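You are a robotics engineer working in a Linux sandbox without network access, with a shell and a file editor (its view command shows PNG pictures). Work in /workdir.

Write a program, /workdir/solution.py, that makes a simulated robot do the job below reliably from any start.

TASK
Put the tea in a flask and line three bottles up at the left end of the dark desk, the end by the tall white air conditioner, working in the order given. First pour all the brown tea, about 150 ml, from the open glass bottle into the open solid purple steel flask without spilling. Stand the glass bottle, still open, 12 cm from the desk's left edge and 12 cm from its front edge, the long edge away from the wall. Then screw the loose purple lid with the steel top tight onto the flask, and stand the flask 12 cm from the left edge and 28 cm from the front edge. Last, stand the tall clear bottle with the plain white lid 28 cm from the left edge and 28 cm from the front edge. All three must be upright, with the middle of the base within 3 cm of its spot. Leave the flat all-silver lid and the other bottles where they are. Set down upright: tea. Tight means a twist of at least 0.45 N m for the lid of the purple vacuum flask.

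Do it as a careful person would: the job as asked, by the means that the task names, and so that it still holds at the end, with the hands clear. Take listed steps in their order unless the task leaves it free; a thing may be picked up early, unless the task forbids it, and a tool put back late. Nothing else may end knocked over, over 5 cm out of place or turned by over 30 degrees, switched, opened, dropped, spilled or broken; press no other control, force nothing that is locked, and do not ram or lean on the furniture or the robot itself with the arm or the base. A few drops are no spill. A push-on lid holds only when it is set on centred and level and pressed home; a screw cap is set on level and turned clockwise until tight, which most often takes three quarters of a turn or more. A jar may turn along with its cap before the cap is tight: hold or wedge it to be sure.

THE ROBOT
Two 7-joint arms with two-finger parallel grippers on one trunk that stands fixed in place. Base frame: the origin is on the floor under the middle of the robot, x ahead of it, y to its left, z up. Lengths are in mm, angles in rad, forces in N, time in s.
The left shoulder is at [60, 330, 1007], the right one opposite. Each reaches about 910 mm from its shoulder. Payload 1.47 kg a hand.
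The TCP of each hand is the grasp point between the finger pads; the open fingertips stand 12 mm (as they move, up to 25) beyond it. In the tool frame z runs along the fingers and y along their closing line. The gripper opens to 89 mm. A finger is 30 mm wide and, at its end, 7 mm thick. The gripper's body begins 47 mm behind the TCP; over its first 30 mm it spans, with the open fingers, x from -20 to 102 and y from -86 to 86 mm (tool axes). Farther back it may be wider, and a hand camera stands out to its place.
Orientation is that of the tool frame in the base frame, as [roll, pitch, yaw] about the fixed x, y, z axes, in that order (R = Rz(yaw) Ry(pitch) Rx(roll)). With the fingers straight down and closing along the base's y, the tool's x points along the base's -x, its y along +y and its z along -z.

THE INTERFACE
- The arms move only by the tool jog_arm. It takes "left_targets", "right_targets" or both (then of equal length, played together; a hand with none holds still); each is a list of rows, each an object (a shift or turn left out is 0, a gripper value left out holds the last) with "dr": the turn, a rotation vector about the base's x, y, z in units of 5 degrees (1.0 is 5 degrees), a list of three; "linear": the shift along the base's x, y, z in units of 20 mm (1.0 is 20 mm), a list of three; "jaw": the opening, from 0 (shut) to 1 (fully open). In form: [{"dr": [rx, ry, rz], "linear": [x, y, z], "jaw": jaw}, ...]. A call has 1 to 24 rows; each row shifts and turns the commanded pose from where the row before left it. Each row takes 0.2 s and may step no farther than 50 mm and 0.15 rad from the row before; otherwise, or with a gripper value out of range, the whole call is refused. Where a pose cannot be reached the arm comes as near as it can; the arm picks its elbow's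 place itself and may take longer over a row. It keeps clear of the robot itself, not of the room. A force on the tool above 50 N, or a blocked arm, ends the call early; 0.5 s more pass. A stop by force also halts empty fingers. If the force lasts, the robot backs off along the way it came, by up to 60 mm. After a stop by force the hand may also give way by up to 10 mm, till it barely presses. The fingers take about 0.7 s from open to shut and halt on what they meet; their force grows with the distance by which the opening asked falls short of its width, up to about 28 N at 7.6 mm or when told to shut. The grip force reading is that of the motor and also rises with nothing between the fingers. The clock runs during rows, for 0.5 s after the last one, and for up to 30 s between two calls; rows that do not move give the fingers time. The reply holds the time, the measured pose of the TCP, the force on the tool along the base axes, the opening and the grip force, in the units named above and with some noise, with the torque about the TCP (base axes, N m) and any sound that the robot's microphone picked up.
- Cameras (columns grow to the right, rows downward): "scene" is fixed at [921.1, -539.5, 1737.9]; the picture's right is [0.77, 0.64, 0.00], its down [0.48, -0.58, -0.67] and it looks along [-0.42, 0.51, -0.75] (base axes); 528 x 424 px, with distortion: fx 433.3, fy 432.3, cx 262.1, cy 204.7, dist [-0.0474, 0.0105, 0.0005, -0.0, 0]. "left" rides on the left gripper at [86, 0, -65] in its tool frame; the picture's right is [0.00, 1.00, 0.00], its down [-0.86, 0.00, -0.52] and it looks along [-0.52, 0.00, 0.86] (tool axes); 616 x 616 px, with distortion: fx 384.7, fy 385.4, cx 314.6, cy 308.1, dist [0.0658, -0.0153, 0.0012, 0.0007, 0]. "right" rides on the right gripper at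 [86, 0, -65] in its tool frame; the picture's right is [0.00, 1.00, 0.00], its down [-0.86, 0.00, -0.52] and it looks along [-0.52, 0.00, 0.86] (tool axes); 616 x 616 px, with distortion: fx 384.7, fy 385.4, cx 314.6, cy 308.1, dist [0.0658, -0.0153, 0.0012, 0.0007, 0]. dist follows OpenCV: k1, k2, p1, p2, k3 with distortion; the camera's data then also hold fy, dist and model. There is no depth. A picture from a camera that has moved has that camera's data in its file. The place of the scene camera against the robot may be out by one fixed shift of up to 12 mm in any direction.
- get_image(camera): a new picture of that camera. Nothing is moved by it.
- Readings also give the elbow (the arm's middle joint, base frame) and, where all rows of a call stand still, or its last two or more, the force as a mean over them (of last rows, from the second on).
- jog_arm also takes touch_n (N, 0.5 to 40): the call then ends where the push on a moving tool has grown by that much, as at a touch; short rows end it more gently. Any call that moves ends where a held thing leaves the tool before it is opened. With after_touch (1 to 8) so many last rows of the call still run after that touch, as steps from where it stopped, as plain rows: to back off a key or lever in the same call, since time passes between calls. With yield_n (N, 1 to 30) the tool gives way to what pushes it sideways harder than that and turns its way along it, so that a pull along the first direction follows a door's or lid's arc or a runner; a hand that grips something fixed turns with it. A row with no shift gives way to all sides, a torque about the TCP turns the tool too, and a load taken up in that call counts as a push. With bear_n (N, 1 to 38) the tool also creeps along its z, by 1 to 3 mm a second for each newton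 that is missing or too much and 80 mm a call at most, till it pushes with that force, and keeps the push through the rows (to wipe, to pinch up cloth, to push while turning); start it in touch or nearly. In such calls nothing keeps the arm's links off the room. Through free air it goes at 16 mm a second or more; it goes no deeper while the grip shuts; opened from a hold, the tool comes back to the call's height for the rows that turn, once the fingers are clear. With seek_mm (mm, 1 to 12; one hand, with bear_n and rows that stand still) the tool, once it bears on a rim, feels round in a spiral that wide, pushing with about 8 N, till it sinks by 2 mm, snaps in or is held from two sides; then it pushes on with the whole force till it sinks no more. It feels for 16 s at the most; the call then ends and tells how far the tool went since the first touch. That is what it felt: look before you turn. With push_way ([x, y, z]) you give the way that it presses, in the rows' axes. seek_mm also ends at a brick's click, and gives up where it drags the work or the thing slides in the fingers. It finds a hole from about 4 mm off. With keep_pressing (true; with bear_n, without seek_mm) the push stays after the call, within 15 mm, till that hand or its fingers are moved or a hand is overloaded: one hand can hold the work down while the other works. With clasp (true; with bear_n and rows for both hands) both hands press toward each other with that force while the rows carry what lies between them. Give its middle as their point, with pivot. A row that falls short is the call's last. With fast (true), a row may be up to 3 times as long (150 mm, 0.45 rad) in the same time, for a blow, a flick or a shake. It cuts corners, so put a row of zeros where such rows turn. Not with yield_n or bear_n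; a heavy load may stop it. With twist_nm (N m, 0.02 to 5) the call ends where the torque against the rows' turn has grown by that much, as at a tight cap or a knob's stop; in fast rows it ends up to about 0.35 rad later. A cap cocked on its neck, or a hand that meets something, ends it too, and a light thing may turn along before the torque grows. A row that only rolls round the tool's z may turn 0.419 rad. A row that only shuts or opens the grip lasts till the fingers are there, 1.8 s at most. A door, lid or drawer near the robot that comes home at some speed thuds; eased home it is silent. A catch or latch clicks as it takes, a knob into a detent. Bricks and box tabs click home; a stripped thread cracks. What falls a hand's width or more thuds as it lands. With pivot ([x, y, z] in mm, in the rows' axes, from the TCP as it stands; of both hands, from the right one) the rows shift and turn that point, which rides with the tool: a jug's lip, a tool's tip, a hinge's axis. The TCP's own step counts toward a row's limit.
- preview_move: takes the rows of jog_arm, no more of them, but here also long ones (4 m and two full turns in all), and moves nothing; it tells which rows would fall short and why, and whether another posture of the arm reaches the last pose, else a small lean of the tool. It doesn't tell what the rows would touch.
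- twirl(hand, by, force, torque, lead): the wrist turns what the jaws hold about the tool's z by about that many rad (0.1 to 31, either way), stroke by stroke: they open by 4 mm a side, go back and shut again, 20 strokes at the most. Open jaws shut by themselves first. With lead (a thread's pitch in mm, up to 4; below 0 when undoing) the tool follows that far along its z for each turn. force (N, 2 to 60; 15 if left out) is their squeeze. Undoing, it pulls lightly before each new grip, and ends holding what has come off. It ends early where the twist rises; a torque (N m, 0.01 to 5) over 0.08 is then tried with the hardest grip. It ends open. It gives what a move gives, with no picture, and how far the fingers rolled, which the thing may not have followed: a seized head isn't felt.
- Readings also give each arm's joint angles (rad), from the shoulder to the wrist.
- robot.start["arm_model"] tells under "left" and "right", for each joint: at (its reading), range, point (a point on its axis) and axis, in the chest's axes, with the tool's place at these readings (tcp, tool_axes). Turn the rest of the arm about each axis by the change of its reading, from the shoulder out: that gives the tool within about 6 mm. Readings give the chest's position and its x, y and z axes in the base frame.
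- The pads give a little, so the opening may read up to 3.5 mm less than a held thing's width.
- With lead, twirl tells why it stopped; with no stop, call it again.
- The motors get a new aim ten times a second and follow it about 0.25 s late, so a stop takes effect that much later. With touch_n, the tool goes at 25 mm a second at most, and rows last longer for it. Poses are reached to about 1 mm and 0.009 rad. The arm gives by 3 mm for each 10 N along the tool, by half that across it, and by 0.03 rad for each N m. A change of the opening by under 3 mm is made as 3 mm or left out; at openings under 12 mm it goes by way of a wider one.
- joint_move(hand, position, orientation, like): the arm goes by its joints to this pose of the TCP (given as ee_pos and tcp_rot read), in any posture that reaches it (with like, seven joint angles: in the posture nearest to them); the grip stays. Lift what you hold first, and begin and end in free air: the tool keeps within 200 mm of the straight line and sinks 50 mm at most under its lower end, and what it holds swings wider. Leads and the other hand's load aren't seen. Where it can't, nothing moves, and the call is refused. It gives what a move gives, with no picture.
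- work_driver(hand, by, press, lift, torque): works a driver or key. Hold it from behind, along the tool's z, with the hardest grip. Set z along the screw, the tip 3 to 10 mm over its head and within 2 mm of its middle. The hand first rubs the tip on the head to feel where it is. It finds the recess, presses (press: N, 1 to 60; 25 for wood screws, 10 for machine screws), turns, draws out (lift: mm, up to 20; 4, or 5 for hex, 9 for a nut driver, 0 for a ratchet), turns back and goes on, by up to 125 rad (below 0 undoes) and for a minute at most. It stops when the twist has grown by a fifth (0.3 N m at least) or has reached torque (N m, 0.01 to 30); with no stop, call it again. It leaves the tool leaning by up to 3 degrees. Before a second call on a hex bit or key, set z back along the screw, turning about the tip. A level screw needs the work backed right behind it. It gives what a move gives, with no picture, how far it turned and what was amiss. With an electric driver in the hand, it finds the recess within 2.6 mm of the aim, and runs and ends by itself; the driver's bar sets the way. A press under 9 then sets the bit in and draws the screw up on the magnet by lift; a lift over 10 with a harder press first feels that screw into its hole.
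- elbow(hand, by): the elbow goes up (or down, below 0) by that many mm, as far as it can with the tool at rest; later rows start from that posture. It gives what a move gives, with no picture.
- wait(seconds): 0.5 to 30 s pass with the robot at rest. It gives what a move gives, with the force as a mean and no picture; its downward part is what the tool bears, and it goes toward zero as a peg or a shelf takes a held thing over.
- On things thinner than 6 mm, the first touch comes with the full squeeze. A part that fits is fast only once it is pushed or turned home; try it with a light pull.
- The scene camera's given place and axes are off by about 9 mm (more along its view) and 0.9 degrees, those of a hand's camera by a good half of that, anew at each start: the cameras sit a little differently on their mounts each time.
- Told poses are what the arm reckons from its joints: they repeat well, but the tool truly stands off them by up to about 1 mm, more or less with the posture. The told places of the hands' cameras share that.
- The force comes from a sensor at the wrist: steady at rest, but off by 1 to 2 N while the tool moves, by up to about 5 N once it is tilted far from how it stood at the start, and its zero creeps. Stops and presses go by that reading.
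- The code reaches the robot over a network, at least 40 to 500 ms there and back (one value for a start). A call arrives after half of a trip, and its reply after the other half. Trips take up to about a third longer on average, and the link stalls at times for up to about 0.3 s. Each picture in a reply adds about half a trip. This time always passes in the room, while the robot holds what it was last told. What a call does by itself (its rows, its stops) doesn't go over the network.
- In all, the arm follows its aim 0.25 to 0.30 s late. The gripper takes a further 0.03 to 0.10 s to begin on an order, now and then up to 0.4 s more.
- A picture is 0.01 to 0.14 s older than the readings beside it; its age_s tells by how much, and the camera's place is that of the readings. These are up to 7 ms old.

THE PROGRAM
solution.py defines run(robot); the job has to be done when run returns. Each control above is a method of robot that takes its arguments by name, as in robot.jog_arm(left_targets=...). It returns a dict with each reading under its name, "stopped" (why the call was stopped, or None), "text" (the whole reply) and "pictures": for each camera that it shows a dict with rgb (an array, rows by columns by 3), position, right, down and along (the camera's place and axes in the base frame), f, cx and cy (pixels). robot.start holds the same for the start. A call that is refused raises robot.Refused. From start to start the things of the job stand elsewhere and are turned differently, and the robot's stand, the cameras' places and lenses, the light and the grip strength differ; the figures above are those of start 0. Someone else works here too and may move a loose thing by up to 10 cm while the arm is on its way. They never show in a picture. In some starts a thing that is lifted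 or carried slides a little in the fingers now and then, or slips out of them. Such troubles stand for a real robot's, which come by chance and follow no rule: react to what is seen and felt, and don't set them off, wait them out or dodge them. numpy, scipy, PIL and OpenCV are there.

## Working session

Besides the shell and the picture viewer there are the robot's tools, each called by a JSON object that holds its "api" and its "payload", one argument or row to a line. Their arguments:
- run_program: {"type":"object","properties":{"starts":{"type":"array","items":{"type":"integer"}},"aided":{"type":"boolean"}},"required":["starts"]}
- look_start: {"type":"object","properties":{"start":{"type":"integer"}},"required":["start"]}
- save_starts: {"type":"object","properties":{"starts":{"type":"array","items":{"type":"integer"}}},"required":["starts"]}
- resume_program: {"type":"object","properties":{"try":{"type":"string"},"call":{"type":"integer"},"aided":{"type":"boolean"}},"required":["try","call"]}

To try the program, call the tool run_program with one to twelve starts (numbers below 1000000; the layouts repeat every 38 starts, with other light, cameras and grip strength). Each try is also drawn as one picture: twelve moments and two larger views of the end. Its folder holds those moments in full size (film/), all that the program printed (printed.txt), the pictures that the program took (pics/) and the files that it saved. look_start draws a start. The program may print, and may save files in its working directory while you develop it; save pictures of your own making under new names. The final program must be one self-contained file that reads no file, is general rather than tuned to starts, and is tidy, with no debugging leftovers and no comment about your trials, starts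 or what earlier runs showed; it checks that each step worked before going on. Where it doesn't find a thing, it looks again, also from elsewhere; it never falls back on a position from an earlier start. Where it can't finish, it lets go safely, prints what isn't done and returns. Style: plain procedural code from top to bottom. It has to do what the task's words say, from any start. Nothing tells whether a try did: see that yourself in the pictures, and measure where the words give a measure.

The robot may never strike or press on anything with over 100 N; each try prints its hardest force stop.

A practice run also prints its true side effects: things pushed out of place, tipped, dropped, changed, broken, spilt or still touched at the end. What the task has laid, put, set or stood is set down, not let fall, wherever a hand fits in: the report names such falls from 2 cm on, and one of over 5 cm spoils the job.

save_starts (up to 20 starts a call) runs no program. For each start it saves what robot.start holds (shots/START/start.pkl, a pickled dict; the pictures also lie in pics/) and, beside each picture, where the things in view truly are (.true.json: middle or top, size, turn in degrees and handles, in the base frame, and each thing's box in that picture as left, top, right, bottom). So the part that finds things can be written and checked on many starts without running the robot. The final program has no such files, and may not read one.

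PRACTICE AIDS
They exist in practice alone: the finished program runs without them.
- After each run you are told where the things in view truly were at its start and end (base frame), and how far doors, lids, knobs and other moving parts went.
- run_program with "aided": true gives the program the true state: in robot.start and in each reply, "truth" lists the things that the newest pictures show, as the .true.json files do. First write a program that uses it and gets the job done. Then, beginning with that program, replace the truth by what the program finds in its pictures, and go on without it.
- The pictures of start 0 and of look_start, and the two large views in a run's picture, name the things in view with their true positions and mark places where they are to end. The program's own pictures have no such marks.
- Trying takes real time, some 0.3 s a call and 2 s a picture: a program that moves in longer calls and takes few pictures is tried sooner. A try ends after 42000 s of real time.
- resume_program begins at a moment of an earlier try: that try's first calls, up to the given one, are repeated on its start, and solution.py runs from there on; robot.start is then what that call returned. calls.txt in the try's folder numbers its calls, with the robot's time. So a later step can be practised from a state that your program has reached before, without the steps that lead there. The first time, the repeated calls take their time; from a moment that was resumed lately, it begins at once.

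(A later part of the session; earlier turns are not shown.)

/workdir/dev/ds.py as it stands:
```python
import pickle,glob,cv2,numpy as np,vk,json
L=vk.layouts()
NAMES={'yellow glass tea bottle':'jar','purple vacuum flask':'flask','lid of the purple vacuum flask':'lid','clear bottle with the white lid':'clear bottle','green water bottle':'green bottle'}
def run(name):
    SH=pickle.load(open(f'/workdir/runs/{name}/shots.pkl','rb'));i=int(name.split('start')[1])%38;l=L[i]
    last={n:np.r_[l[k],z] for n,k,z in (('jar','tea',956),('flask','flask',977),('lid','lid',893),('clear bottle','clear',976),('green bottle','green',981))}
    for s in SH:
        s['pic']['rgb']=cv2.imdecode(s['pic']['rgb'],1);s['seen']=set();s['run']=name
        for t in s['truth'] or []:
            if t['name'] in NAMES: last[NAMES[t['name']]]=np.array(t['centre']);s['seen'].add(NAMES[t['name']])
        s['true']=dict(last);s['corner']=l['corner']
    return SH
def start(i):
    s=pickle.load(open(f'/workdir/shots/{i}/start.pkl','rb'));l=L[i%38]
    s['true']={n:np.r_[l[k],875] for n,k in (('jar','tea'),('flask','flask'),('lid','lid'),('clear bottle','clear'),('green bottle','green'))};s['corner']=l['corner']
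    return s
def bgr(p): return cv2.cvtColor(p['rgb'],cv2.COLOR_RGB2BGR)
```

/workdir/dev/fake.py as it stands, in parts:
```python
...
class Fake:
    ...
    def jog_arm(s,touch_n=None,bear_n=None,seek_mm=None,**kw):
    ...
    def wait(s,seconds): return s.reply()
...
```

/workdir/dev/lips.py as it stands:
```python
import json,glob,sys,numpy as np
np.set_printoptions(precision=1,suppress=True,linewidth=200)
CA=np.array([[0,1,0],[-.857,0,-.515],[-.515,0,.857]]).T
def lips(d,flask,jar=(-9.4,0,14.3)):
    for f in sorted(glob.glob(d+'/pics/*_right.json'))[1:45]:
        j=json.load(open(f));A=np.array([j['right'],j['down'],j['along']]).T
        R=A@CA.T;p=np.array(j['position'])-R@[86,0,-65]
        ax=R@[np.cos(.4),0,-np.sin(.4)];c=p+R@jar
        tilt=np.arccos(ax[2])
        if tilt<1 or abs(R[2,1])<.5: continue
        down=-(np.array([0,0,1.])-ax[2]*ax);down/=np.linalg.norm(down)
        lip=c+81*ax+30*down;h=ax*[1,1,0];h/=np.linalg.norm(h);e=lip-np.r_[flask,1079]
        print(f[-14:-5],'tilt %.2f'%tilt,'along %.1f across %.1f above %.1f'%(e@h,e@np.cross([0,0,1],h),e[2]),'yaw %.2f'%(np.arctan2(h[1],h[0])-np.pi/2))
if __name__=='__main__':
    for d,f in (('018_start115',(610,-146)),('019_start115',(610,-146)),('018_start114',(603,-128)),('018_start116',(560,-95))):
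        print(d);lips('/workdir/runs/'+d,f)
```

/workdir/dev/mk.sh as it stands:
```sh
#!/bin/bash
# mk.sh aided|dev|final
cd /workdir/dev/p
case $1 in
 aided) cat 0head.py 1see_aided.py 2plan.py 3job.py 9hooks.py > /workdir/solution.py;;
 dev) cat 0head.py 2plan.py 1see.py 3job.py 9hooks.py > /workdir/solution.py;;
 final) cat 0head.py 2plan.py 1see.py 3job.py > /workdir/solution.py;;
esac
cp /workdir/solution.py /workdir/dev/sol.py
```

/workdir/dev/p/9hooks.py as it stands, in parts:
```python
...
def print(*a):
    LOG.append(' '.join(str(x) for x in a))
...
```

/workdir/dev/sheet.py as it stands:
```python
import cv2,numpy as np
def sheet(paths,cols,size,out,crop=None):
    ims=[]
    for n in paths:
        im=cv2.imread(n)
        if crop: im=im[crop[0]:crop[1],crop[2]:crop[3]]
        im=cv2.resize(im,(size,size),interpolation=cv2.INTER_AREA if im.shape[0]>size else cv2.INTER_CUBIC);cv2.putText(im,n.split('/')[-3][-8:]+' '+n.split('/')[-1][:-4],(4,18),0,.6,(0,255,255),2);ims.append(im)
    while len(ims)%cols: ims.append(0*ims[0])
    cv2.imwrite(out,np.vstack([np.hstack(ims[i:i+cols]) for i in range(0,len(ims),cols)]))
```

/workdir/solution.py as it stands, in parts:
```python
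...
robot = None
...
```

```bash
cd /workdir/dev; python3 - <<'E'
from sheet import *
import glob
P=sorted(glob.glob('/workdir/runs/022_start121/pics/*.png'))
P=[p for p in P if 56<=int(p.split('/')[-1][:3])<=94];print([p.split('/')[-1] for p in P])
R=[p for p in P if 'right' in p];L=[p for p in P if 'left' in p]
sheet(R[:10],5,370,'a.png');sheet(L[:10],5,370,'b.png',(60,400,140,480))
cv2.imwrite('z.png',np.vstack([cv2.imread('a.png'),cv2.imread('b.png')]))
from lips import *
lips('/workdir/runs/022_start121',(547,-128))
E
```

```text
['058_left.png', '059_right.png', '061_right.png', '062_left.png', '066_right.png', '067_left.png', '070_right.png', '071_left.png', '075_right.png', '076_left.png', '079_right.png', '080_left.png', '084_right.png', '085_left.png', '088_right.png', '089_left.png', '094_right.png']
066_right tilt 1.20 along -11.3 across 2.1 above 15.2 yaw -0.03
070_right tilt 1.32 along -8.7 across 1.4 above 13.8 yaw -0.04
075_right tilt 1.44 along -8.0 across 2.3 above 14.0 yaw -0.04
079_right tilt 1.56 along -7.4 across 1.8 above 13.5 yaw -0.04
084_right tilt 1.68 along -8.5 across 2.0 above 13.6 yaw -0.04
088_right tilt 1.92 along -8.6 across 1.7 above 12.7 yaw -0.03
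```

View /workdir/dev/z.png

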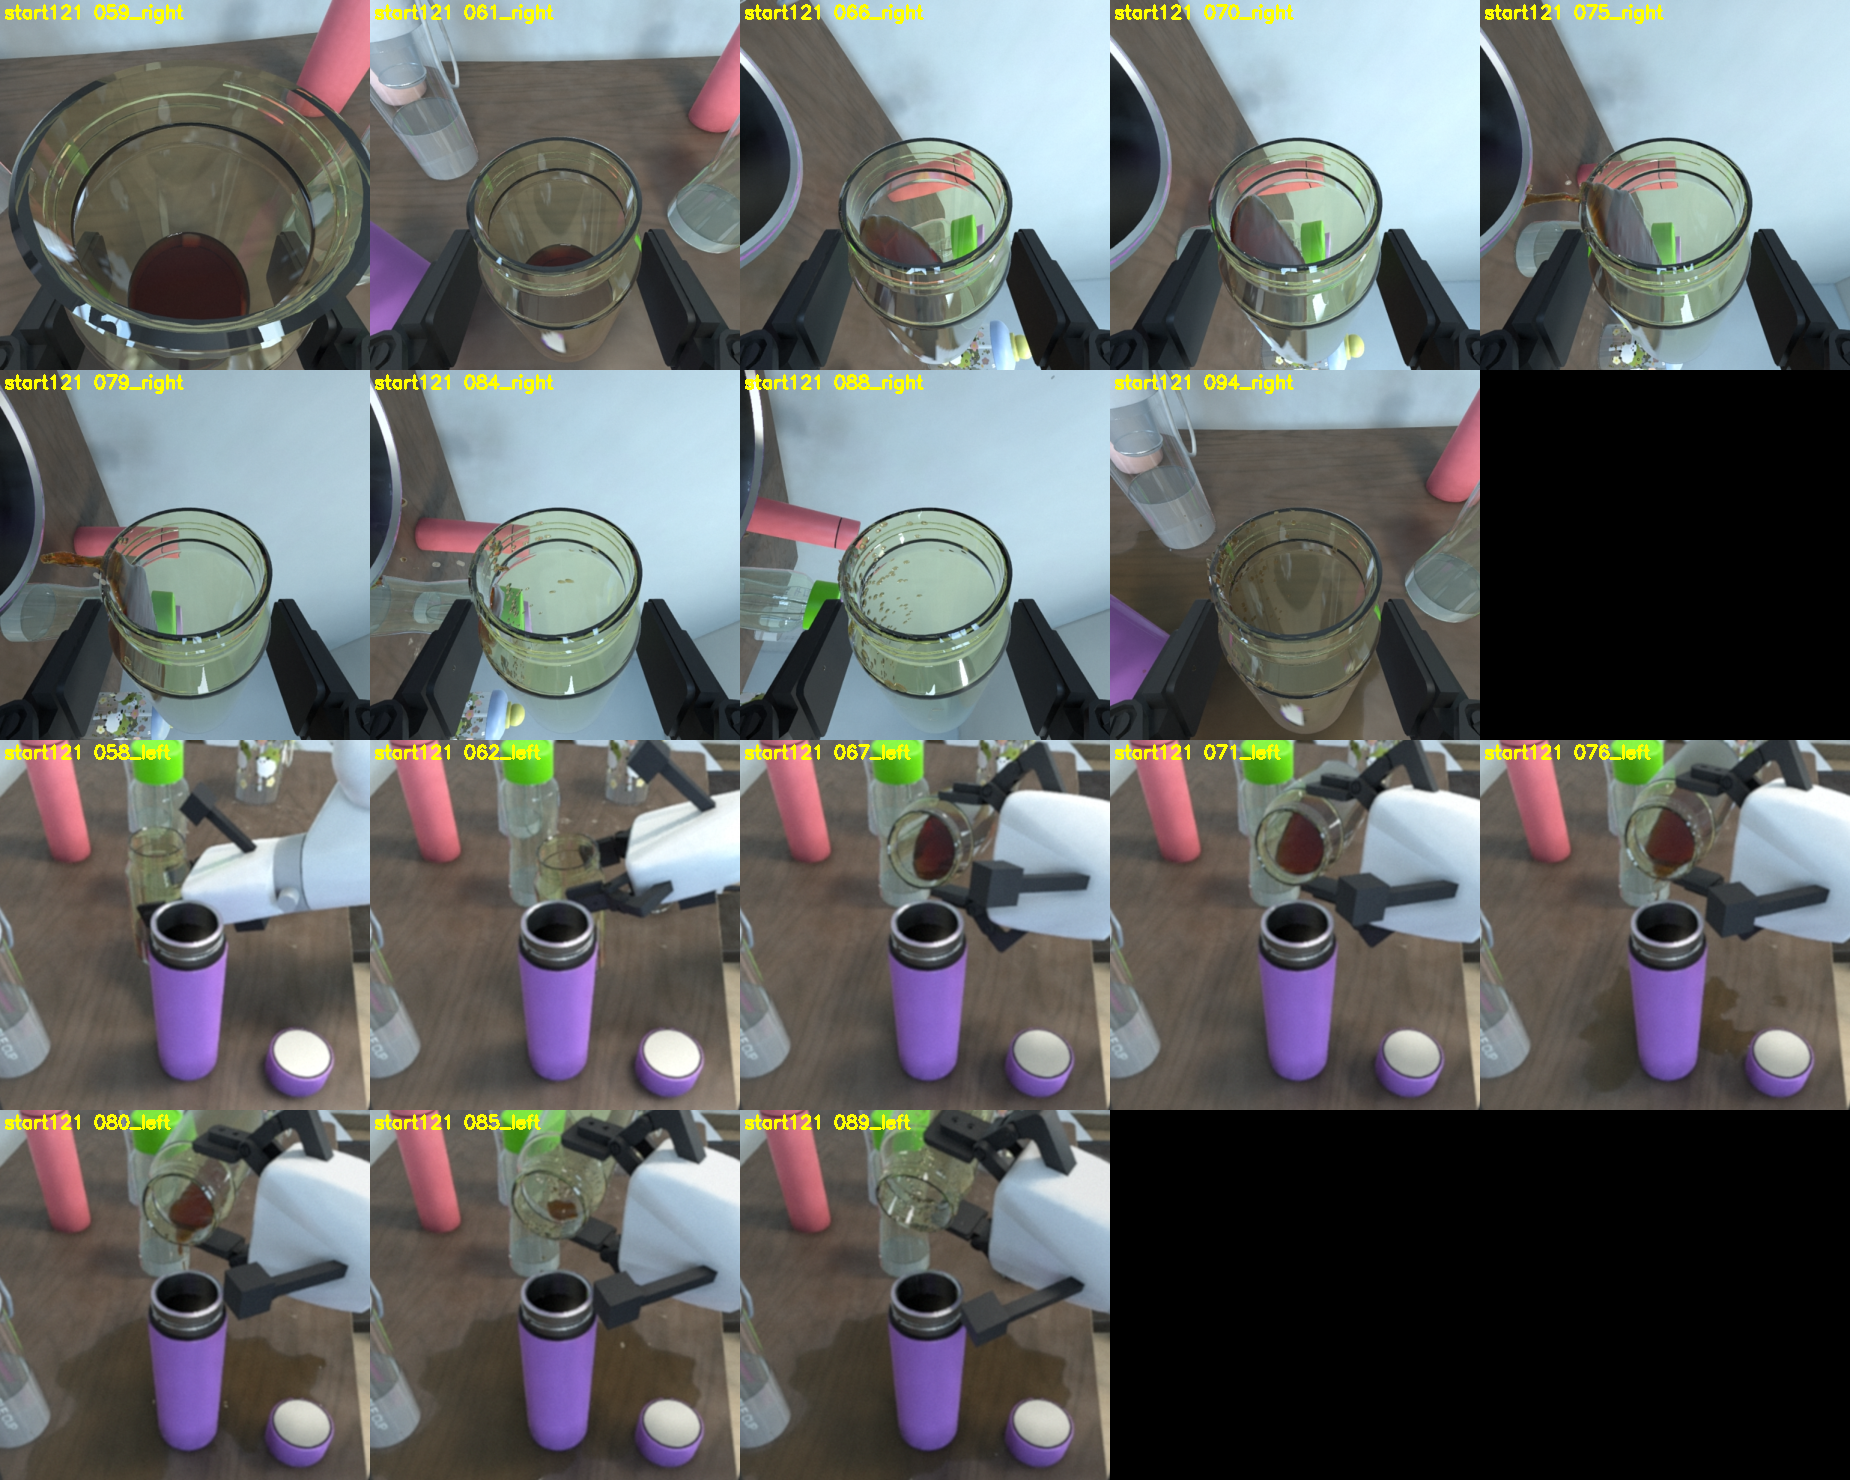

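```bash
cd /workdir; cat > dev/peek.py <<'E'
import numpy as np
from scipy.spatial.transform import Rotation
def run(robot):
    r=robot.start
    print([l for l in r['text'].split('\n') if not l.startswith(('left_','right_','chest'))][:6])
    r=robot.wait(seconds=.5);seen={}
    for cam in ('right','left','scene'):
        for o in robot.get_image(camera=cam)['truth']: seen[o['name']]=o
    for h in ('left','right'):
        print(h,r[h+'_ee_pos'],r[h+'_tcp_rot'],r[h+'_force'],r[h+'_torque'],r[h+'_gripper_width'])
        p,R=np.array(r[h+'_ee_pos']),Rotation.from_euler('xyz',r[h+'_tcp_rot']).as_matrix()
        for n in ('yellow glass tea bottle','purple vacuum flask','lid of the purple vacuum flask'):
            if n in seen and np.linalg.norm(seen[n]['centre']-p)<150: o=seen[n];print('  ',n,o['centre'],o['tilt'],o['yaw'],((np.array(o['centre'])-p)@R).round(1))
E
cp dev/peek.py solution.py; sed -n 38,53p runs/022_start121/calls.txt | tr '\n' ';'; cd dev; python3 - <<'E'
from sheet import *
sheet(['/workdir/runs/022_start124/pics/%s.png'%n for n in '153_left 174_right 184_left'.split()],3,616,'z.png')
E
sed -n 38,56p ../runs/022_start124/calls.txt | tr '\n' ';'
```

```text
38 93.4 s jog_arm;39 93.5 s get_image;40 97.9 s jog_arm;41 99.1 s wait;42 100.8 s jog_arm;43 102.2 s jog_arm;44 103.5 s wait;45 106.6 s joint_move;46 107.5 s jog_arm;47 107.6 s get_image;48 108.9 s get_image;49 111.2 s jog_arm;50 111.4 s get_image;51 111.8 s get_image;52 115.2 s jog_arm;53 116.4 s wait;38 99.3 s jog_arm;39 99.5 s get_image;40 104.1 s jog_arm;41 105.5 s wait;42 107.3 s jog_arm;43 109.0 s jog_arm;44 110.4 s wait;45 112.4 s jog_arm;46 117.5 s jog_arm;47 120.2 s jog_arm;48 120.4 s get_image;49 127.0 s joint_move;50 128.1 s jog_arm;51 128.3 s get_image;52 131.2 s jog_arm;53 131.5 s get_image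;54 134.7 s jog_arm;55 135.0 s get_image;56 138.1 s jog_arm;
```

{"api": "resume_program", "payload": {
  "try": "022_start121",
  "call": 50,
  "aided": true
}}

```text
start 121: the program ran to its end; ended at 113 s after 4 calls; force stops 0; side effects: tea glass is still touched; picture: runs/023_start121/film.png
truly, at the start (base frame, mm): yellow glass tea bottle middle [610.0, -288.0, 956.0], turned -27.0 degrees; purple vacuum flask middle [547.0, -128.0, 977.0], turned 30.0 degrees; desk top [696.0, -350.0, 875.0], turned -90.0 degrees; clear bottle with the white lid middle [750.0, -100.0, 976.0], turned -90.0 degrees; lid of the purple vacuum flask middle [420.0, -130.0, 893.0], turned -90.0 degrees
truly, at the end (base frame, mm): yellow glass tea bottle middle [552.0, -256.0, 988.0], turned -35.0 degrees; purple vacuum flask middle [547.0, -128.0, 977.0], turned 30.0 degrees; desk top [696.0, -350.0, 875.0], turned -90.0 degrees; clear bottle with the white lid middle [750.0, -100.0, 976.0], turned -90.0 degrees; lid of the green water bottle middle [640.0, -439.0, 1077.0], turned -82.0 degrees; lid of the purple vacuum flask middle [420.0, -130.0, 893.0], turned -90.0 degrees; green water bottle middle [639.0, -434.0, 981.0], turned -82.0 degrees; loop of the white bottle middle [750.0, -149.0, 1040.0]; lid of the yellow glass tea bottle middle [450.0, -450.0, 886.0], turned -90.0 degrees; lid of the clear bottle with the white lid middle [750.0, -105.0, 1053.0], turned -90.0 degrees; lid of the coral vacuum flask middle [833.0, -524.0, 1077.0], turned -90.0 degrees; wrist strap of the lilac bottle middle [668.0, -640.0, 1013.0]; coral vacuum flask middle [833.0, -524.0, 977.0], turned -90.0 degrees; lid of the lilac water bottle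 middle [704.0, -633.0, 1077.0], turned -168.0 degrees; lilac water bottle middle [709.0, -632.0, 981.0], turned -168.0 degrees; catch button of the pink jug middle [895.0, 50.0, 1034.0], slid to -0.0 (shut 0.0, open 3.0)
truly, parts that move: catch button of the pink jug slides from 0 (shut) to 3 (open) mm: -0 at the start, -0 to -0 on the way, -0 at the end
['taken']
left [505.7, 107.7, 1205.1] [-3.131, -1.22, -1.41] [1.5, -0.4, 1.0] [0.14, 0.1, -0.21] 88.8
right [531.1, -253.1, 1041.3] [-3.137, -1.171, -0.035] [-0.3, 0.6, -4.4] [-0.02, 0.05, -0.08] 73.2
   yellow glass tea bottle [552.0, -256.0, 988.0] 6 -35.0 [-40.9   2.4  40.1]
   purple vacuum flask [547.0, -128.0, 977.0] 0 30.0 [ -54.7 -125.4   36.2]
```

View /workdir/dev/z.png

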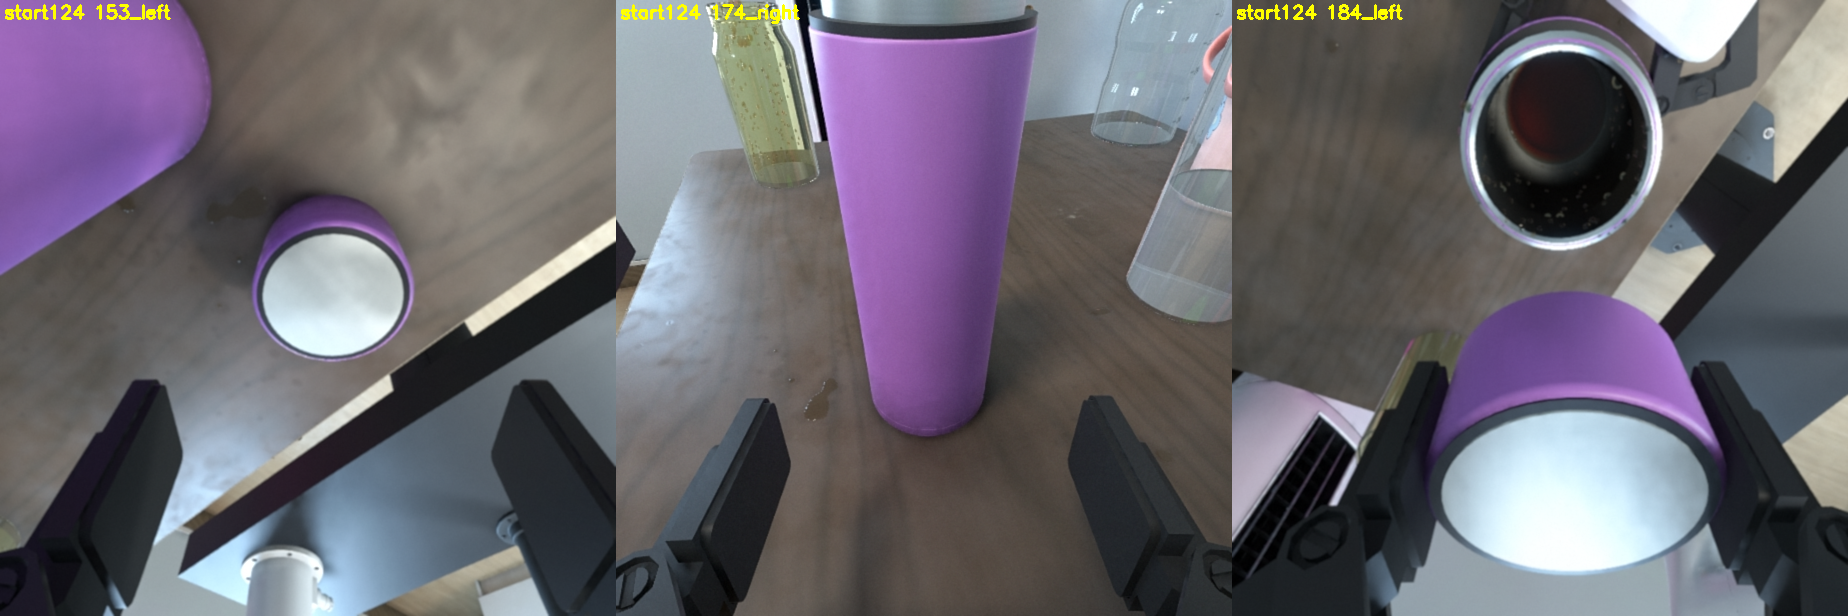

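{"api": "resume_program", "payload": {
  "try": "022_start124",
  "call": 155,
  "aided": true
}}

```text
start 124: the program ran to its end; ended at 341 s after 4 calls; force stops 0; side effects: purple flask is still touched; purple flask/cap is still touched; picture: runs/024_start124/film.png
truly, at the start (base frame, mm): yellow glass tea bottle middle [594.0, -334.0, 956.0], turned -89.0 degrees; purple vacuum flask middle [535.0, -130.0, 977.0], turned 16.0 degrees; desk top [696.0, -350.0, 875.0], turned -90.0 degrees; clear bottle with the white lid middle [750.0, -100.0, 976.0], turned -90.0 degrees; lid of the purple vacuum flask middle [420.0, -130.0, 893.0], turned -90.0 degrees
truly, at the end (base frame, mm): yellow glass tea bottle middle [462.0, 231.0, 956.0], turned -46.0 degrees; purple vacuum flask middle [471.0, -40.0, 977.0], turned 30.0 degrees; desk top [696.0, -350.0, 875.0], turned -90.0 degrees; clear bottle with the white lid middle [750.0, -100.0, 976.0], turned -90.0 degrees; lid of the purple vacuum flask middle [472.0, -39.0, 1097.0], turned -110.0 degrees; lid of the clear bottle with the white lid middle [750.0, -105.0, 1053.0], turned -90.0 degrees; lid of the yellow glass tea bottle middle [450.0, -450.0, 886.0], turned -90.0 degrees; green water bottle middle [639.0, -434.0, 981.0], turned -82.0 degrees; lid of the green water bottle middle [640.0, -439.0, 1077.0], turned -82.0 degrees; catch button of the pink jug middle [895.0, 50.0, 1034.0], slid to -0.0 (shut 0.0, open 3.0)
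truly, parts that move: catch button of the pink jug slides from 0 (shut) to 3 (open) mm: -0 at the start, -0 to -0 on the way, -0 at the end; stiff handle of the pink jug turns from -30 (shut) to 90 (open) degrees: -30.9 at the start, -30.9 to -30.9 on the way, -30.9 at the end; stiff carrying ring of the black bottle turns from -14 (shut) to 90 (open) degrees: -14.5 at the start, -14.5 to -14.5 on the way, -14.5 at the end; flip cover of the pink jug turns from 0 (shut) to 125 (open) degrees: 0.2 at the start, 0.2 to 0.2 on the way, 0.2 at the end
['time: 338.2', "left joints allow a turn about the tool's z of: [2.793, -3.491]", "stopped in row 15 (left hand): the force on the tool changed by as much as was asked; the commanded pose now lies on the row's line, as far along as the tool got"]
left [472.7, -41.2, 1104.5] [-3.136, -0.003, -1.086] [-0.3, 0.1, -0.5] [-0.05, -0.04, -0.01] 68.0
   purple vacuum flask [471.0, -40.0, 977.0] 0 30.0 [ -2.2   1.7 127.5]
   lid of the purple vacuum flask [472.0, -39.0, 1097.0] 1 -110.0 [-2.3 -0.4  7.5]
right [470.5, -48.3, 950.7] [-3.133, -1.4, 1.499] [1.1, -0.8, -4.3] [0.36, -0.03, 0.14] 68.0
   purple vacuum flask [471.0, -40.0, 977.0] 0 30.0 [27.3 -0.1  3.7]
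   lid of the purple vacuum flask [472.0, -39.0, 1097.0] 1 -110.0 [145.8   0.7 -15.6]
```

```bash
cd /workdir; grep -h -A9 "seat_lid>move" runs/016_start3[1-3]/log.txt runs/019*/log.txt | grep -v "twirl\|track" | cut -c1-210 | head -50; cat dev/res.py; grep -c "bear\|seek\|felt" runs/*/log.txt | grep -v ":0"
```

```text
132 close_flask>seat_lid>move l t281 [491.6, 79.3, 1139.4] q [0.4, 0.1, 0.1, 1.4, -0.0, 1.6, -0.4] F [0.2, -0.3, -0.5] w 68.5
      ~ lid [ 492.   78. 1133.] tilt 0 yaw -112.0  in l [1.3 0.4 6.4] 
   locate steel top [-0.5 -0.1  3.7] 0.37
134 close_flask>seat_lid>move l t283 [523.1, 30.7, 1126.3] q [0.5, 0.3, 0.2, 1.2, -0.1, 1.6, -0.4] F [0.3, -0.2, 0.1] w 68.5
      ~ lid [ 524.   29. 1120.] tilt 0 yaw -112.0  in l [1.9 0.2 6.3] 
135 seat_lid>lower>move l t288 [523.6, 31.4, 1091.6] q [0.4, 0.3, 0.2, 1.3, -0.0, 1.5, -0.4] F [1.2, -1.1, 0.7] w 68.5 stopped in row 21 (left hand): TOUCH
      ~ lid [ 525.   30. 1085.] tilt 0 yaw -112.0  in l [ 1.9 -0.4  6.6] 
136 close_flask>seat_lid>set_jaw l t289 [523.7, 31.4, 1091.5] q [0.4, 0.3, 0.2, 1.3, -0.0, 1.5, -0.4] F [0.1, -0.4, 0.2] w 84.4
137 close_flask>seat_lid>move l t290 [522.6, 30.8, 1090.5] q [0.4, 0.3, 0.2, 1.3, -0.0, 1.5, -0.4] F [0.0, -0.4, 0.2] w 84.4
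138 close_flask>screw_lid l t320 [525.8, 29.1, 1087.4] q [0.4, 0.3, 0.2, 1.3, -0.0, 1.5, -0.1] F [-0.2, -0.4, 0.1] w 84.4 T [0.06, -0.02, 0.0] [-0.06, 0.07, -0.05] 6.004 fingers rolled: 6.004 strokes: 4
      ~ lid [ 525.   29. 1081.] tilt 0 yaw -95.0  in l [-0.5  0.6  6.4] 
139 close_flask>screw_lid l t349 [525.9, 29.2, 1085.5] q [0.4, 0.3, 0.2, 1.3, -0.0, 1.5, 0.2] F [0.0, -0.1, 0.2] w 84.4 T [0.01, 0.01, 0.0] [-0.04, 0.11, -0.04] 6.004 fingers rolled: 6.004 strokes: 4
      ~ lid [ 525.   29. 1077.] tilt 0 yaw -78.0  in l [-0.7  0.4  8.5] in r [126.8   0.1 -15.3] 
140 close_flask>screw_lid l t362 [526.0, 29.6, 1086.0] q [0.4, 0.3, 0.2, 1.3, -0.1, 1.5, -0.3] F [0.2, -0.3, 0.1] w 84.4 T [0.04, 0.03, -0.01] [0.09, 0.0, -0.05] 0.349 fingers rolled: 0.349 strokes: 2 stopped: 
141 close_flask>let_go>set_jaw l t363 [526.0, 29.6, 1085.9] q [0.4, 0.3, 0.2, 1.3, -0.1, 1.5, -0.3] F [0.2, -0.3, 0.0] w 88.8
142 close_flask>let_go>move l t368 [526.2, 29.4, 1175.5] q [0.4, 0.4, 0.2, 0.8, -0.1, 1.9, -0.3] F [0.1, -0.3, 0.1] w 88.8
   plan left park [0.39 1.27] 0.6s
--
132 close_flask>seat_lid>move l t307 [439.4, 14.9, 1138.8] q [0.6, 0.1, 0.1, 1.4, -0.0, 1.6, -0.3] F [-0.2, 0.3, -0.6] w 68.3
      ~ lid [ 439.   16. 1132.] tilt 0 yaw -103.0  in l [-1.2 -0.2  6.8] 
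   locate steel top [-0.9  1.1  3.1] 0.41
134 close_flask>seat_lid>move l t310 [474.1, -38.0, 1127.1] q [0.6, 0.3, 0.1, 1.2, -0.0, 1.7, -0.2] F [0.2, 0.4, -0.6] w 68.3
      ~ lid [ 473.  -37. 1120.] tilt 1 yaw -103.0  in l [-1.4  0.3  7.1] 
135 seat_lid>lower>move l t315 [474.2, -37.7, 1092.0] q [0.6, 0.3, 0.1, 1.3, -0.0, 1.5, -0.2] F [-0.9, 1.1, 0.6] w 68.3 stopped in row 22 (left hand): TOUCH
      ~ lid [ 473.  -37. 1085.] tilt 0 yaw -103.0  in l [-1.2  0.6  7. ] 
136 close_flask>seat_lid>set_jaw l t317 [474.2, -37.7, 1092.0] q [0.6, 0.3, 0.1, 1.3, -0.0, 1.5, -0.2] F [-0.3, 0.5, 0.1] w 84.3
137 close_flask>seat_lid>move l t318 [474.6, -37.7, 1090.1] q [0.6, 0.3, 0.1, 1.3, -0.0, 1.5, -0.2] F [-0.1, 0.3, 0.2] w 84.3
138 close_flask>screw_lid l t348 [473.3, -35.7, 1086.4] q [0.6, 0.3, 0.2, 1.3, -0.0, 1.5, 0.0] F [0.4, 0.3, 0.7] w 84.3 T [-0.05, 0.05, 0.01] [0.06, 0.05, -0.05] 6.004 fingers rolled: 6.004 strokes: 4
      ~ lid [ 473.  -36. 1081.] tilt 0 yaw -87.0  in l [-0.   0.3  5.4] 
139 close_flask>screw_lid l t379 [473.6, -35.9, 1083.4] q [0.5, 0.3, 0.2, 1.4, -0.0, 1.5, 0.3] F [0.1, 0.2, -0.1] w 84.3 T [-0.03, 0.01, 0.02] [0.07, 0.02, -0.1] 6.004 fingers rolled: 6.004 strokes: 4
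      ~ lid [ 473.  -36. 1077.] tilt 0 yaw -71.0  in l [-0.4  0.3  6.4] in r [126.3   0.4 -13.3] 
140 close_flask>screw_lid l t393 [473.3, -36.3, 1083.5] q [0.5, 0.3, 0.3, 1.3, -0.1, 1.5, -0.2] F [-0.2, 0.6, 0.1] w 84.3 T [-0.09, -0.04, 0.02] [-0.09, -0.08, -0.09] 0.349 fingers rolled: 0.349 strokes: 2 stop
      ~ flask [473. -38. 977.] tilt 0 yaw 113.0  in l [  2.   -0.3 106.5] in r [27.   0.1  1.4] 
      ~ lid [ 473.  -38. 1077.] tilt 0 yaw -107.0  in l [1.3 1.1 6.5] in r [125.6   0.4 -15.3] 
141 close_flask>let_go>set_jaw l t394 [473.3, -36.4, 1083.5] q [0.5, 0.3, 0.3, 1.3, -0.1, 1.5, -0.2] F [-0.1, 0.5, 0.1] w 88.7
142 close_flask>let_go>move l t399 [473.6, -36.4, 1173.7] q [0.6, 0.4, 0.3, 0.8, -0.1, 1.9, -0.2] F [0.1, 0.3, 0.0] w 88.7
--
132 close_flask>seat_lid>move l t267 [420.5, -3.7, 1139.6] q [0.6, 0.1, 0.2, 1.4, -0.0, 1.6, 0.1] F [0.6, -0.1, -0.4] w 68.8
      ~ lid [ 421.   -4. 1133.] tilt 0 yaw -99.0  in l [ 0.6 -0.1  6.6] 
   locate steel top [-0.8 -0.2  5.5] 0.42
134 close_flask>seat_lid>move l t269 [469.9, -40.3, 1125.1] q [0.6, 0.3, 0.2, 1.2, -0.1, 1.6, 0.1] F [-0.2, -0.4, 0.0] w 68.8
      ~ lid [ 470.  -41. 1118.] tilt 0 yaw -99.0  in l [0.5 0.5 7.1] 
135 seat_lid>lower>move l t274 [469.7, -40.6, 1092.0] q [0.6, 0.3, 0.2, 1.3, -0.0, 1.5, 0.1] F [-0.1, -0.3, 0.6] w 68.3 stopped in row 20 (left hand): TOUCH
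      ~ lid [ 471.  -42. 1085.] tilt 0 yaw -95.0  in l [1.8 0.4 7. ] 
136 close_flask>seat_lid>set_jaw l t275 [470.6, -40.1, 1091.9] q [0.6, 0.3, 0.2, 1.3, -0.0, 1.5, 0.1] F [0.1, -0.2, 0.3] w 84.9
137 close_flask>seat_lid>move l t276 [470.5, -40.1, 1092.0] q [0.6, 0.3, 0.2, 1.3, -0.0, 1.5, 0.1] F [0.2, -0.3, 0.4] w 84.9
138 close_flask>screw_lid l t296 [470.6, -40.7, 1088.6] q [0.3, 0.3, 0.5, 1.3, -0.2, 1.5, -2.7] F [0.1, -0.4, 0.4] w 84.9 T [0.06, 0.02, 0.02] [-0.06, -0.01, -0.01] 6.004 fingers rolled: 6.004 strokes: 3
      ~ lid [ 470.  -41. 1081.] tilt 0 yaw -78.0  in l [ 0.5 -0.5  7.6] 
139 close_flask>screw_lid l t325 [470.1, -40.8, 1085.4] q [0.3, 0.3, 0.5, 1.4, -0.2, 1.5, -2.4] F [0.0, -0.6, 0.5] w 84.9 T [0.1, 0.0, 0.02] [0.05, 0.02, -0.03] 6.004 fingers rolled: 6.004 strokes: 3
      ~ lid [ 470.  -41. 1077.] tilt 0 yaw -62.0  in l [ 0.1 -0.2  8.4] in r [126.1  -0.4 -14.3] 
# res.py RUN CALL "python code run instead of the job's first steps"; builds solution.py for resume_program
import sys,pickle,subprocess,numpy as np
from nl import mounts
import ds
name,call,code=sys.argv[1],int(sys.argv[2]),sys.argv[3]
subprocess.run(['bash','/workdir/dev/mk.sh','dev'])
i=int(name.split('start')[1]);S=ds.start(i%38);SH=ds.run(name)
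s=[s for s in SH if s['n']<=call][-1]
open('/workdir/solution.py','a').write(f'''
from numpy import array
def _run(r):
    global robot
    robot = r
    robot.start = dict(robot.start, arm_model={S['arm_model']!r})
    now.update(robot.start); robot.h = 'left'
    mount.update({mounts(name)!r}); at.update({s['at']!r})
    desk.update(corner=array({list(map(float,S['corner']))+[875.]}), back=array([1.,0,0]), right=array([0,-1.,0]))
    try:
        {code}
    except RuntimeError as e: print('Not done', e)
''')
runs/013_start30/log.txt:1
```

```bash
cd /workdir; grep -B6 -A8 "bear\|seek\|felt" runs/013_start30/log.txt | cut -c1-330; cat > dev/exp_head.py <<'E'
import numpy as np
from scipy.spatial.transform import Rotation
def show(robot,label,r,truth=True):
    print(label,'t',r['time'],r['left_ee_pos'],r['left_tcp_rot'],'F',r['left_force'],'T',r['left_torque'],'w',r['left_gripper_width'],'rF',r['right_force'],[l[:330] for l in r['text'].split('\n') if not l.startswith(('left_','right_','chest','time','left joints'))])
    if truth:
        seen={}
        for cam in ('left','scene'):
            for o in robot.get_image(camera=cam)['truth']: seen[o['name']]=o
        print('     ',[(n[:3],seen[n]['centre'],seen[n]['tilt'],seen[n]['yaw']) for n in ('purple vacuum flask','lid of the purple vacuum flask') if n in seen])
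E
cat dev/exp_head.py > solution.py; cat >> solution.py <<'E'
def run(robot):
    show(robot,'seek',robot.jog_arm(left_targets=[{}] * 3, bear_n=8, seek_mm=4))
    show(robot,'open',robot.jog_arm(left_targets=[{'jaw':.95}]))
    show(robot,'down',robot.jog_arm(left_targets=[{'linear':[0,0,-.05]}],touch_n=10))
    show(robot,'shut',robot.jog_arm(left_targets=[{'jaw':0}]))
    show(robot,'up',robot.jog_arm(left_targets=[{'linear':[0,0,.24]}]*9,touch_n=8))
E
```

```text
   locate steel top [ 1.7 -2.9  4.4] 0.30
   track l flask 10 0.52 shift 1.4 err [-1.3 -0.4] 
117 close_flask>seat_lid>move l t284 [469.0, -39.1, 1125.7] q [0.6, 0.3, 0.2, 1.2, -0.1, 1.6, -0.1] F [-0.4, 0.1, -1.1] w 68.4
      ~ lid [ 469.  -40. 1116.] tilt 1 yaw -98.0  in l [0.6 0.6 9.7] 
118 seat_lid>lower>move l t288 [470.0, -38.8, 1107.6] q [0.6, 0.3, 0.2, 1.3, -0.1, 1.6, -0.1] F [-0.6, 0.4, 0.9] w 68.4 stopped in row 13 (left hand): TOUCH
      ~ lid [ 470.  -40. 1098.] tilt 1 yaw -98.0  in l [0.8 0.8 9.6] 
119 close_flask>seat_lid l t296 [472.9, -38.0, 1095.1] q [0.6, 0.3, 0.2, 1.3, -0.0, 1.5, -0.1] F [-0.8, -0.8, 0.4] w 68.4 the left tool went since the first touch: [3.7, 0.8, -12.1] stopped in row 3 (left hand): it sank and bears again, or is held from two sides
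      ~ lid [ 473.  -39. 1085.] tilt 1 yaw -98.0  in l [ 0.8  0.5 10.1] 
120 close_flask>seat_lid>set_jaw l t298 [472.9, -38.0, 1095.0] q [0.6, 0.3, 0.2, 1.3, -0.0, 1.5, -0.1] F [-0.4, -0.1, 0.0] w 84.0
121 close_flask>seat_lid>move l t299 [473.2, -38.0, 1093.9] q [0.6, 0.3, 0.2, 1.3, -0.0, 1.5, -0.1] F [-0.4, 0.0, 0.1] w 84.0
122 close_flask>screw_lid l t329 [473.1, -40.5, 1090.3] q [0.6, 0.3, 0.2, 1.3, -0.1, 1.6, 0.2] F [-0.4, 0.1, -0.1] w 84.0 T [-0.02, -0.06, 0.0] [-0.08, -0.02, 0.16] 6.004 fingers rolled: 6.004 strokes: 4
      ~ lid [ 473.  -41. 1081.] tilt 0 yaw -82.0  in l [0.3 0.5 9.3] 
123 close_flask>screw_lid l t350 [472.5, -40.5, 1087.0] q [0.3, 0.3, 0.6, 1.3, -0.2, 1.5, -2.6] F [-0.3, -0.1, -0.1] w 84.0 T [0.01, -0.05, -0.01] [-0.13, 0.03, 0.19] 6.004 fingers rolled: 6.004 strokes: 3
      ~ lid [ 473.  -41. 1077.] tilt 0 yaw -66.0  in l [-0.7 -0.3 10. ] in r [126.5   0.6 -13.5] 
124 close_flask>screw_lid l t372 [472.5, -41.1, 1088.2] q [0.5, 0.3, 0.3, 1.3, -0.1, 1.5, 0.1] F [-0.2, 0.1, -0.4] w 84.0 T [-0.02, -0.03, 0.0] [-0.14, -0.03, 0.15] 0.332 fingers rolled: 0.332 strokes: 2 stopped: the twist at the wrist rose to the torque asked for
```

{"api": "resume_program", "payload": {
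  "try": "022_start124",
  "call": 155,
  "aided": true
}}

```text
start 124: the program ran to its end; ended at 367 s after 15 calls; force stops 0; side effects: purple flask is still touched; purple flask/cap is still touched; picture: runs/025_start124/film.png
truly, at the start (base frame, mm): yellow glass tea bottle middle [594.0, -334.0, 956.0], turned -89.0 degrees; purple vacuum flask middle [535.0, -130.0, 977.0], turned 16.0 degrees; desk top [696.0, -350.0, 875.0], turned -90.0 degrees; clear bottle with the white lid middle [750.0, -100.0, 976.0], turned -90.0 degrees; lid of the purple vacuum flask middle [420.0, -130.0, 893.0], turned -90.0 degrees
truly, at the end (base frame, mm): yellow glass tea bottle middle [462.0, 231.0, 956.0], turned -46.0 degrees; purple vacuum flask middle [472.0, -39.0, 978.0], turned 31.0 degrees; desk top [696.0, -350.0, 875.0], turned -90.0 degrees; clear bottle with the white lid middle [750.0, -100.0, 976.0], turned -90.0 degrees; lid of the purple vacuum flask middle [472.0, -39.0, 1086.0], turned -111.0 degrees; lid of the clear bottle with the white lid middle [750.0, -105.0, 1053.0], turned -90.0 degrees; lid of the yellow glass tea bottle middle [450.0, -450.0, 886.0], turned -90.0 degrees; green water bottle middle [639.0, -434.0, 981.0], turned -82.0 degrees; lid of the green water bottle middle [640.0, -439.0, 1077.0], turned -82.0 degrees; catch button of the pink jug middle [895.0, 50.0, 1034.0], slid to -0.0 (shut 0.0, open 3.0); stiff handle of the pink jug middle [908.0, 50.0, 995.0], turned to -30.9 degrees (shut -30.0, open 90.0)
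truly, parts that move: catch button of the pink jug slides from 0 (shut) to 3 (open) mm: -0 at the start, -0 to -0 on the way, -0 at the end; stiff handle of the pink jug turns from -30 (shut) to 90 (open) degrees: -30.9 at the start, -30.9 to -30.9 on the way, -30.9 at the end
seek t 356.4 [472.4, -42.5, 1092.5] [-3.142, -0.007, -1.093] F [-3.9, 1.6, 7.4] T [-0.02, 0.07, -0.07] w 68.3 rF [3.5, -1.5, -4.1] ['the left tool went since the first touch: [0.2, -0.5, 0.0]']
      [('pur', [472.0, -40.0, 977.0], 0, 31.0), ('lid', [472.0, -40.0, 1085.0], 0, -111.0)]
open t 358.8 [472.5, -42.5, 1092.5] [-3.142, -0.007, -1.091] F [-0.5, 1.0, 0.3] T [-0.14, -0.06, -0.01] w 84.3 rF [0.2, -1.1, -3.2] []
      [('pur', [471.0, -40.0, 977.0], 0, 31.0), ('lid', [471.0, -40.0, 1085.0], 0, -111.0)]
down t 360.7 [474.1, -41.7, 1086.2] [3.141, -0.005, -1.089] F [-0.4, 0.4, 0.2] T [-0.06, -0.05, -0.01] w 84.3 rF [0.0, -0.8, -3.2] []
      [('pur', [471.0, -40.0, 977.0], 0, 31.0), ('lid', [471.0, -40.0, 1085.0], 0, -111.0)]
shut t 363.5 [472.7, -42.6, 1087.0] [-3.142, -0.007, -1.089] F [-1.7, -2.0, 2.4] T [-0.23, 0.09, 0.03] w 68.0 rF [2.1, 0.3, -2.9] []
      [('pur', [471.0, -39.0, 977.0], 0, 31.0), ('lid', [472.0, -39.0, 1085.0], 0, -111.0)]
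up t 365.8 [473.3, -41.1, 1088.2] [3.138, -0.005, -1.089] F [-1.5, 1.1, -0.1] T [-0.13, 0.11, -0.02] w 68.0 rF [2.1, -0.9, -5.8] ["stopped in row 4 (left hand): the force on the tool changed by as much as was asked; the commanded pose now lies on the row's line, as far along as the tool got"]
      [('pur', [472.0, -39.0, 978.0], 0, 31.0), ('lid', [472.0, -38.0, 1086.0], 0, -111.0)]
```

```bash
cd /workdir/dev; python3 - <<'E'
from sheet import *
import glob
P=sorted(glob.glob('/workdir/runs/022_start124/pics/*.png'))
P=[p for p in P if 84<=int(p.split('/')[-1][:3])<=121];print([p.split('/')[-1] for p in P])
R=[p for p in P if 'right' in p];L=[p for p in P if 'left' in p]
sheet(R[-7:-1],6,320,'a.png');sheet(L[-6:],6,320,'b.png',(60,400,140,480))
cv2.imwrite('z.png',np.vstack([cv2.imread('a.png'),cv2.imread('b.png')]))
from lips import *
lips('/workdir/runs/022_start124',(535,-130))
E
```

```text
['085_left.png', '086_right.png', '088_right.png', '089_left.png', '093_right.png', '094_left.png', '097_right.png', '098_left.png', '102_right.png', '103_left.png', '106_right.png', '107_left.png', '111_right.png', '112_left.png', '115_right.png', '116_left.png', '121_right.png']
093_right tilt 1.19 along -9.4 across -1.7 above 15.6 yaw -0.15
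097_right tilt 1.33 along -5.9 across -2.5 above 13.3 yaw -0.15
102_right tilt 1.44 along -4.9 across -2.3 above 15.2 yaw -0.15
106_right tilt 1.56 along -5.2 across -3.4 above 13.6 yaw -0.15
111_right tilt 1.68 along -4.9 across -2.2 above 14.1 yaw -0.15
115_right tilt 1.92 along -5.5 across -0.6 above 13.3 yaw -0.15
```

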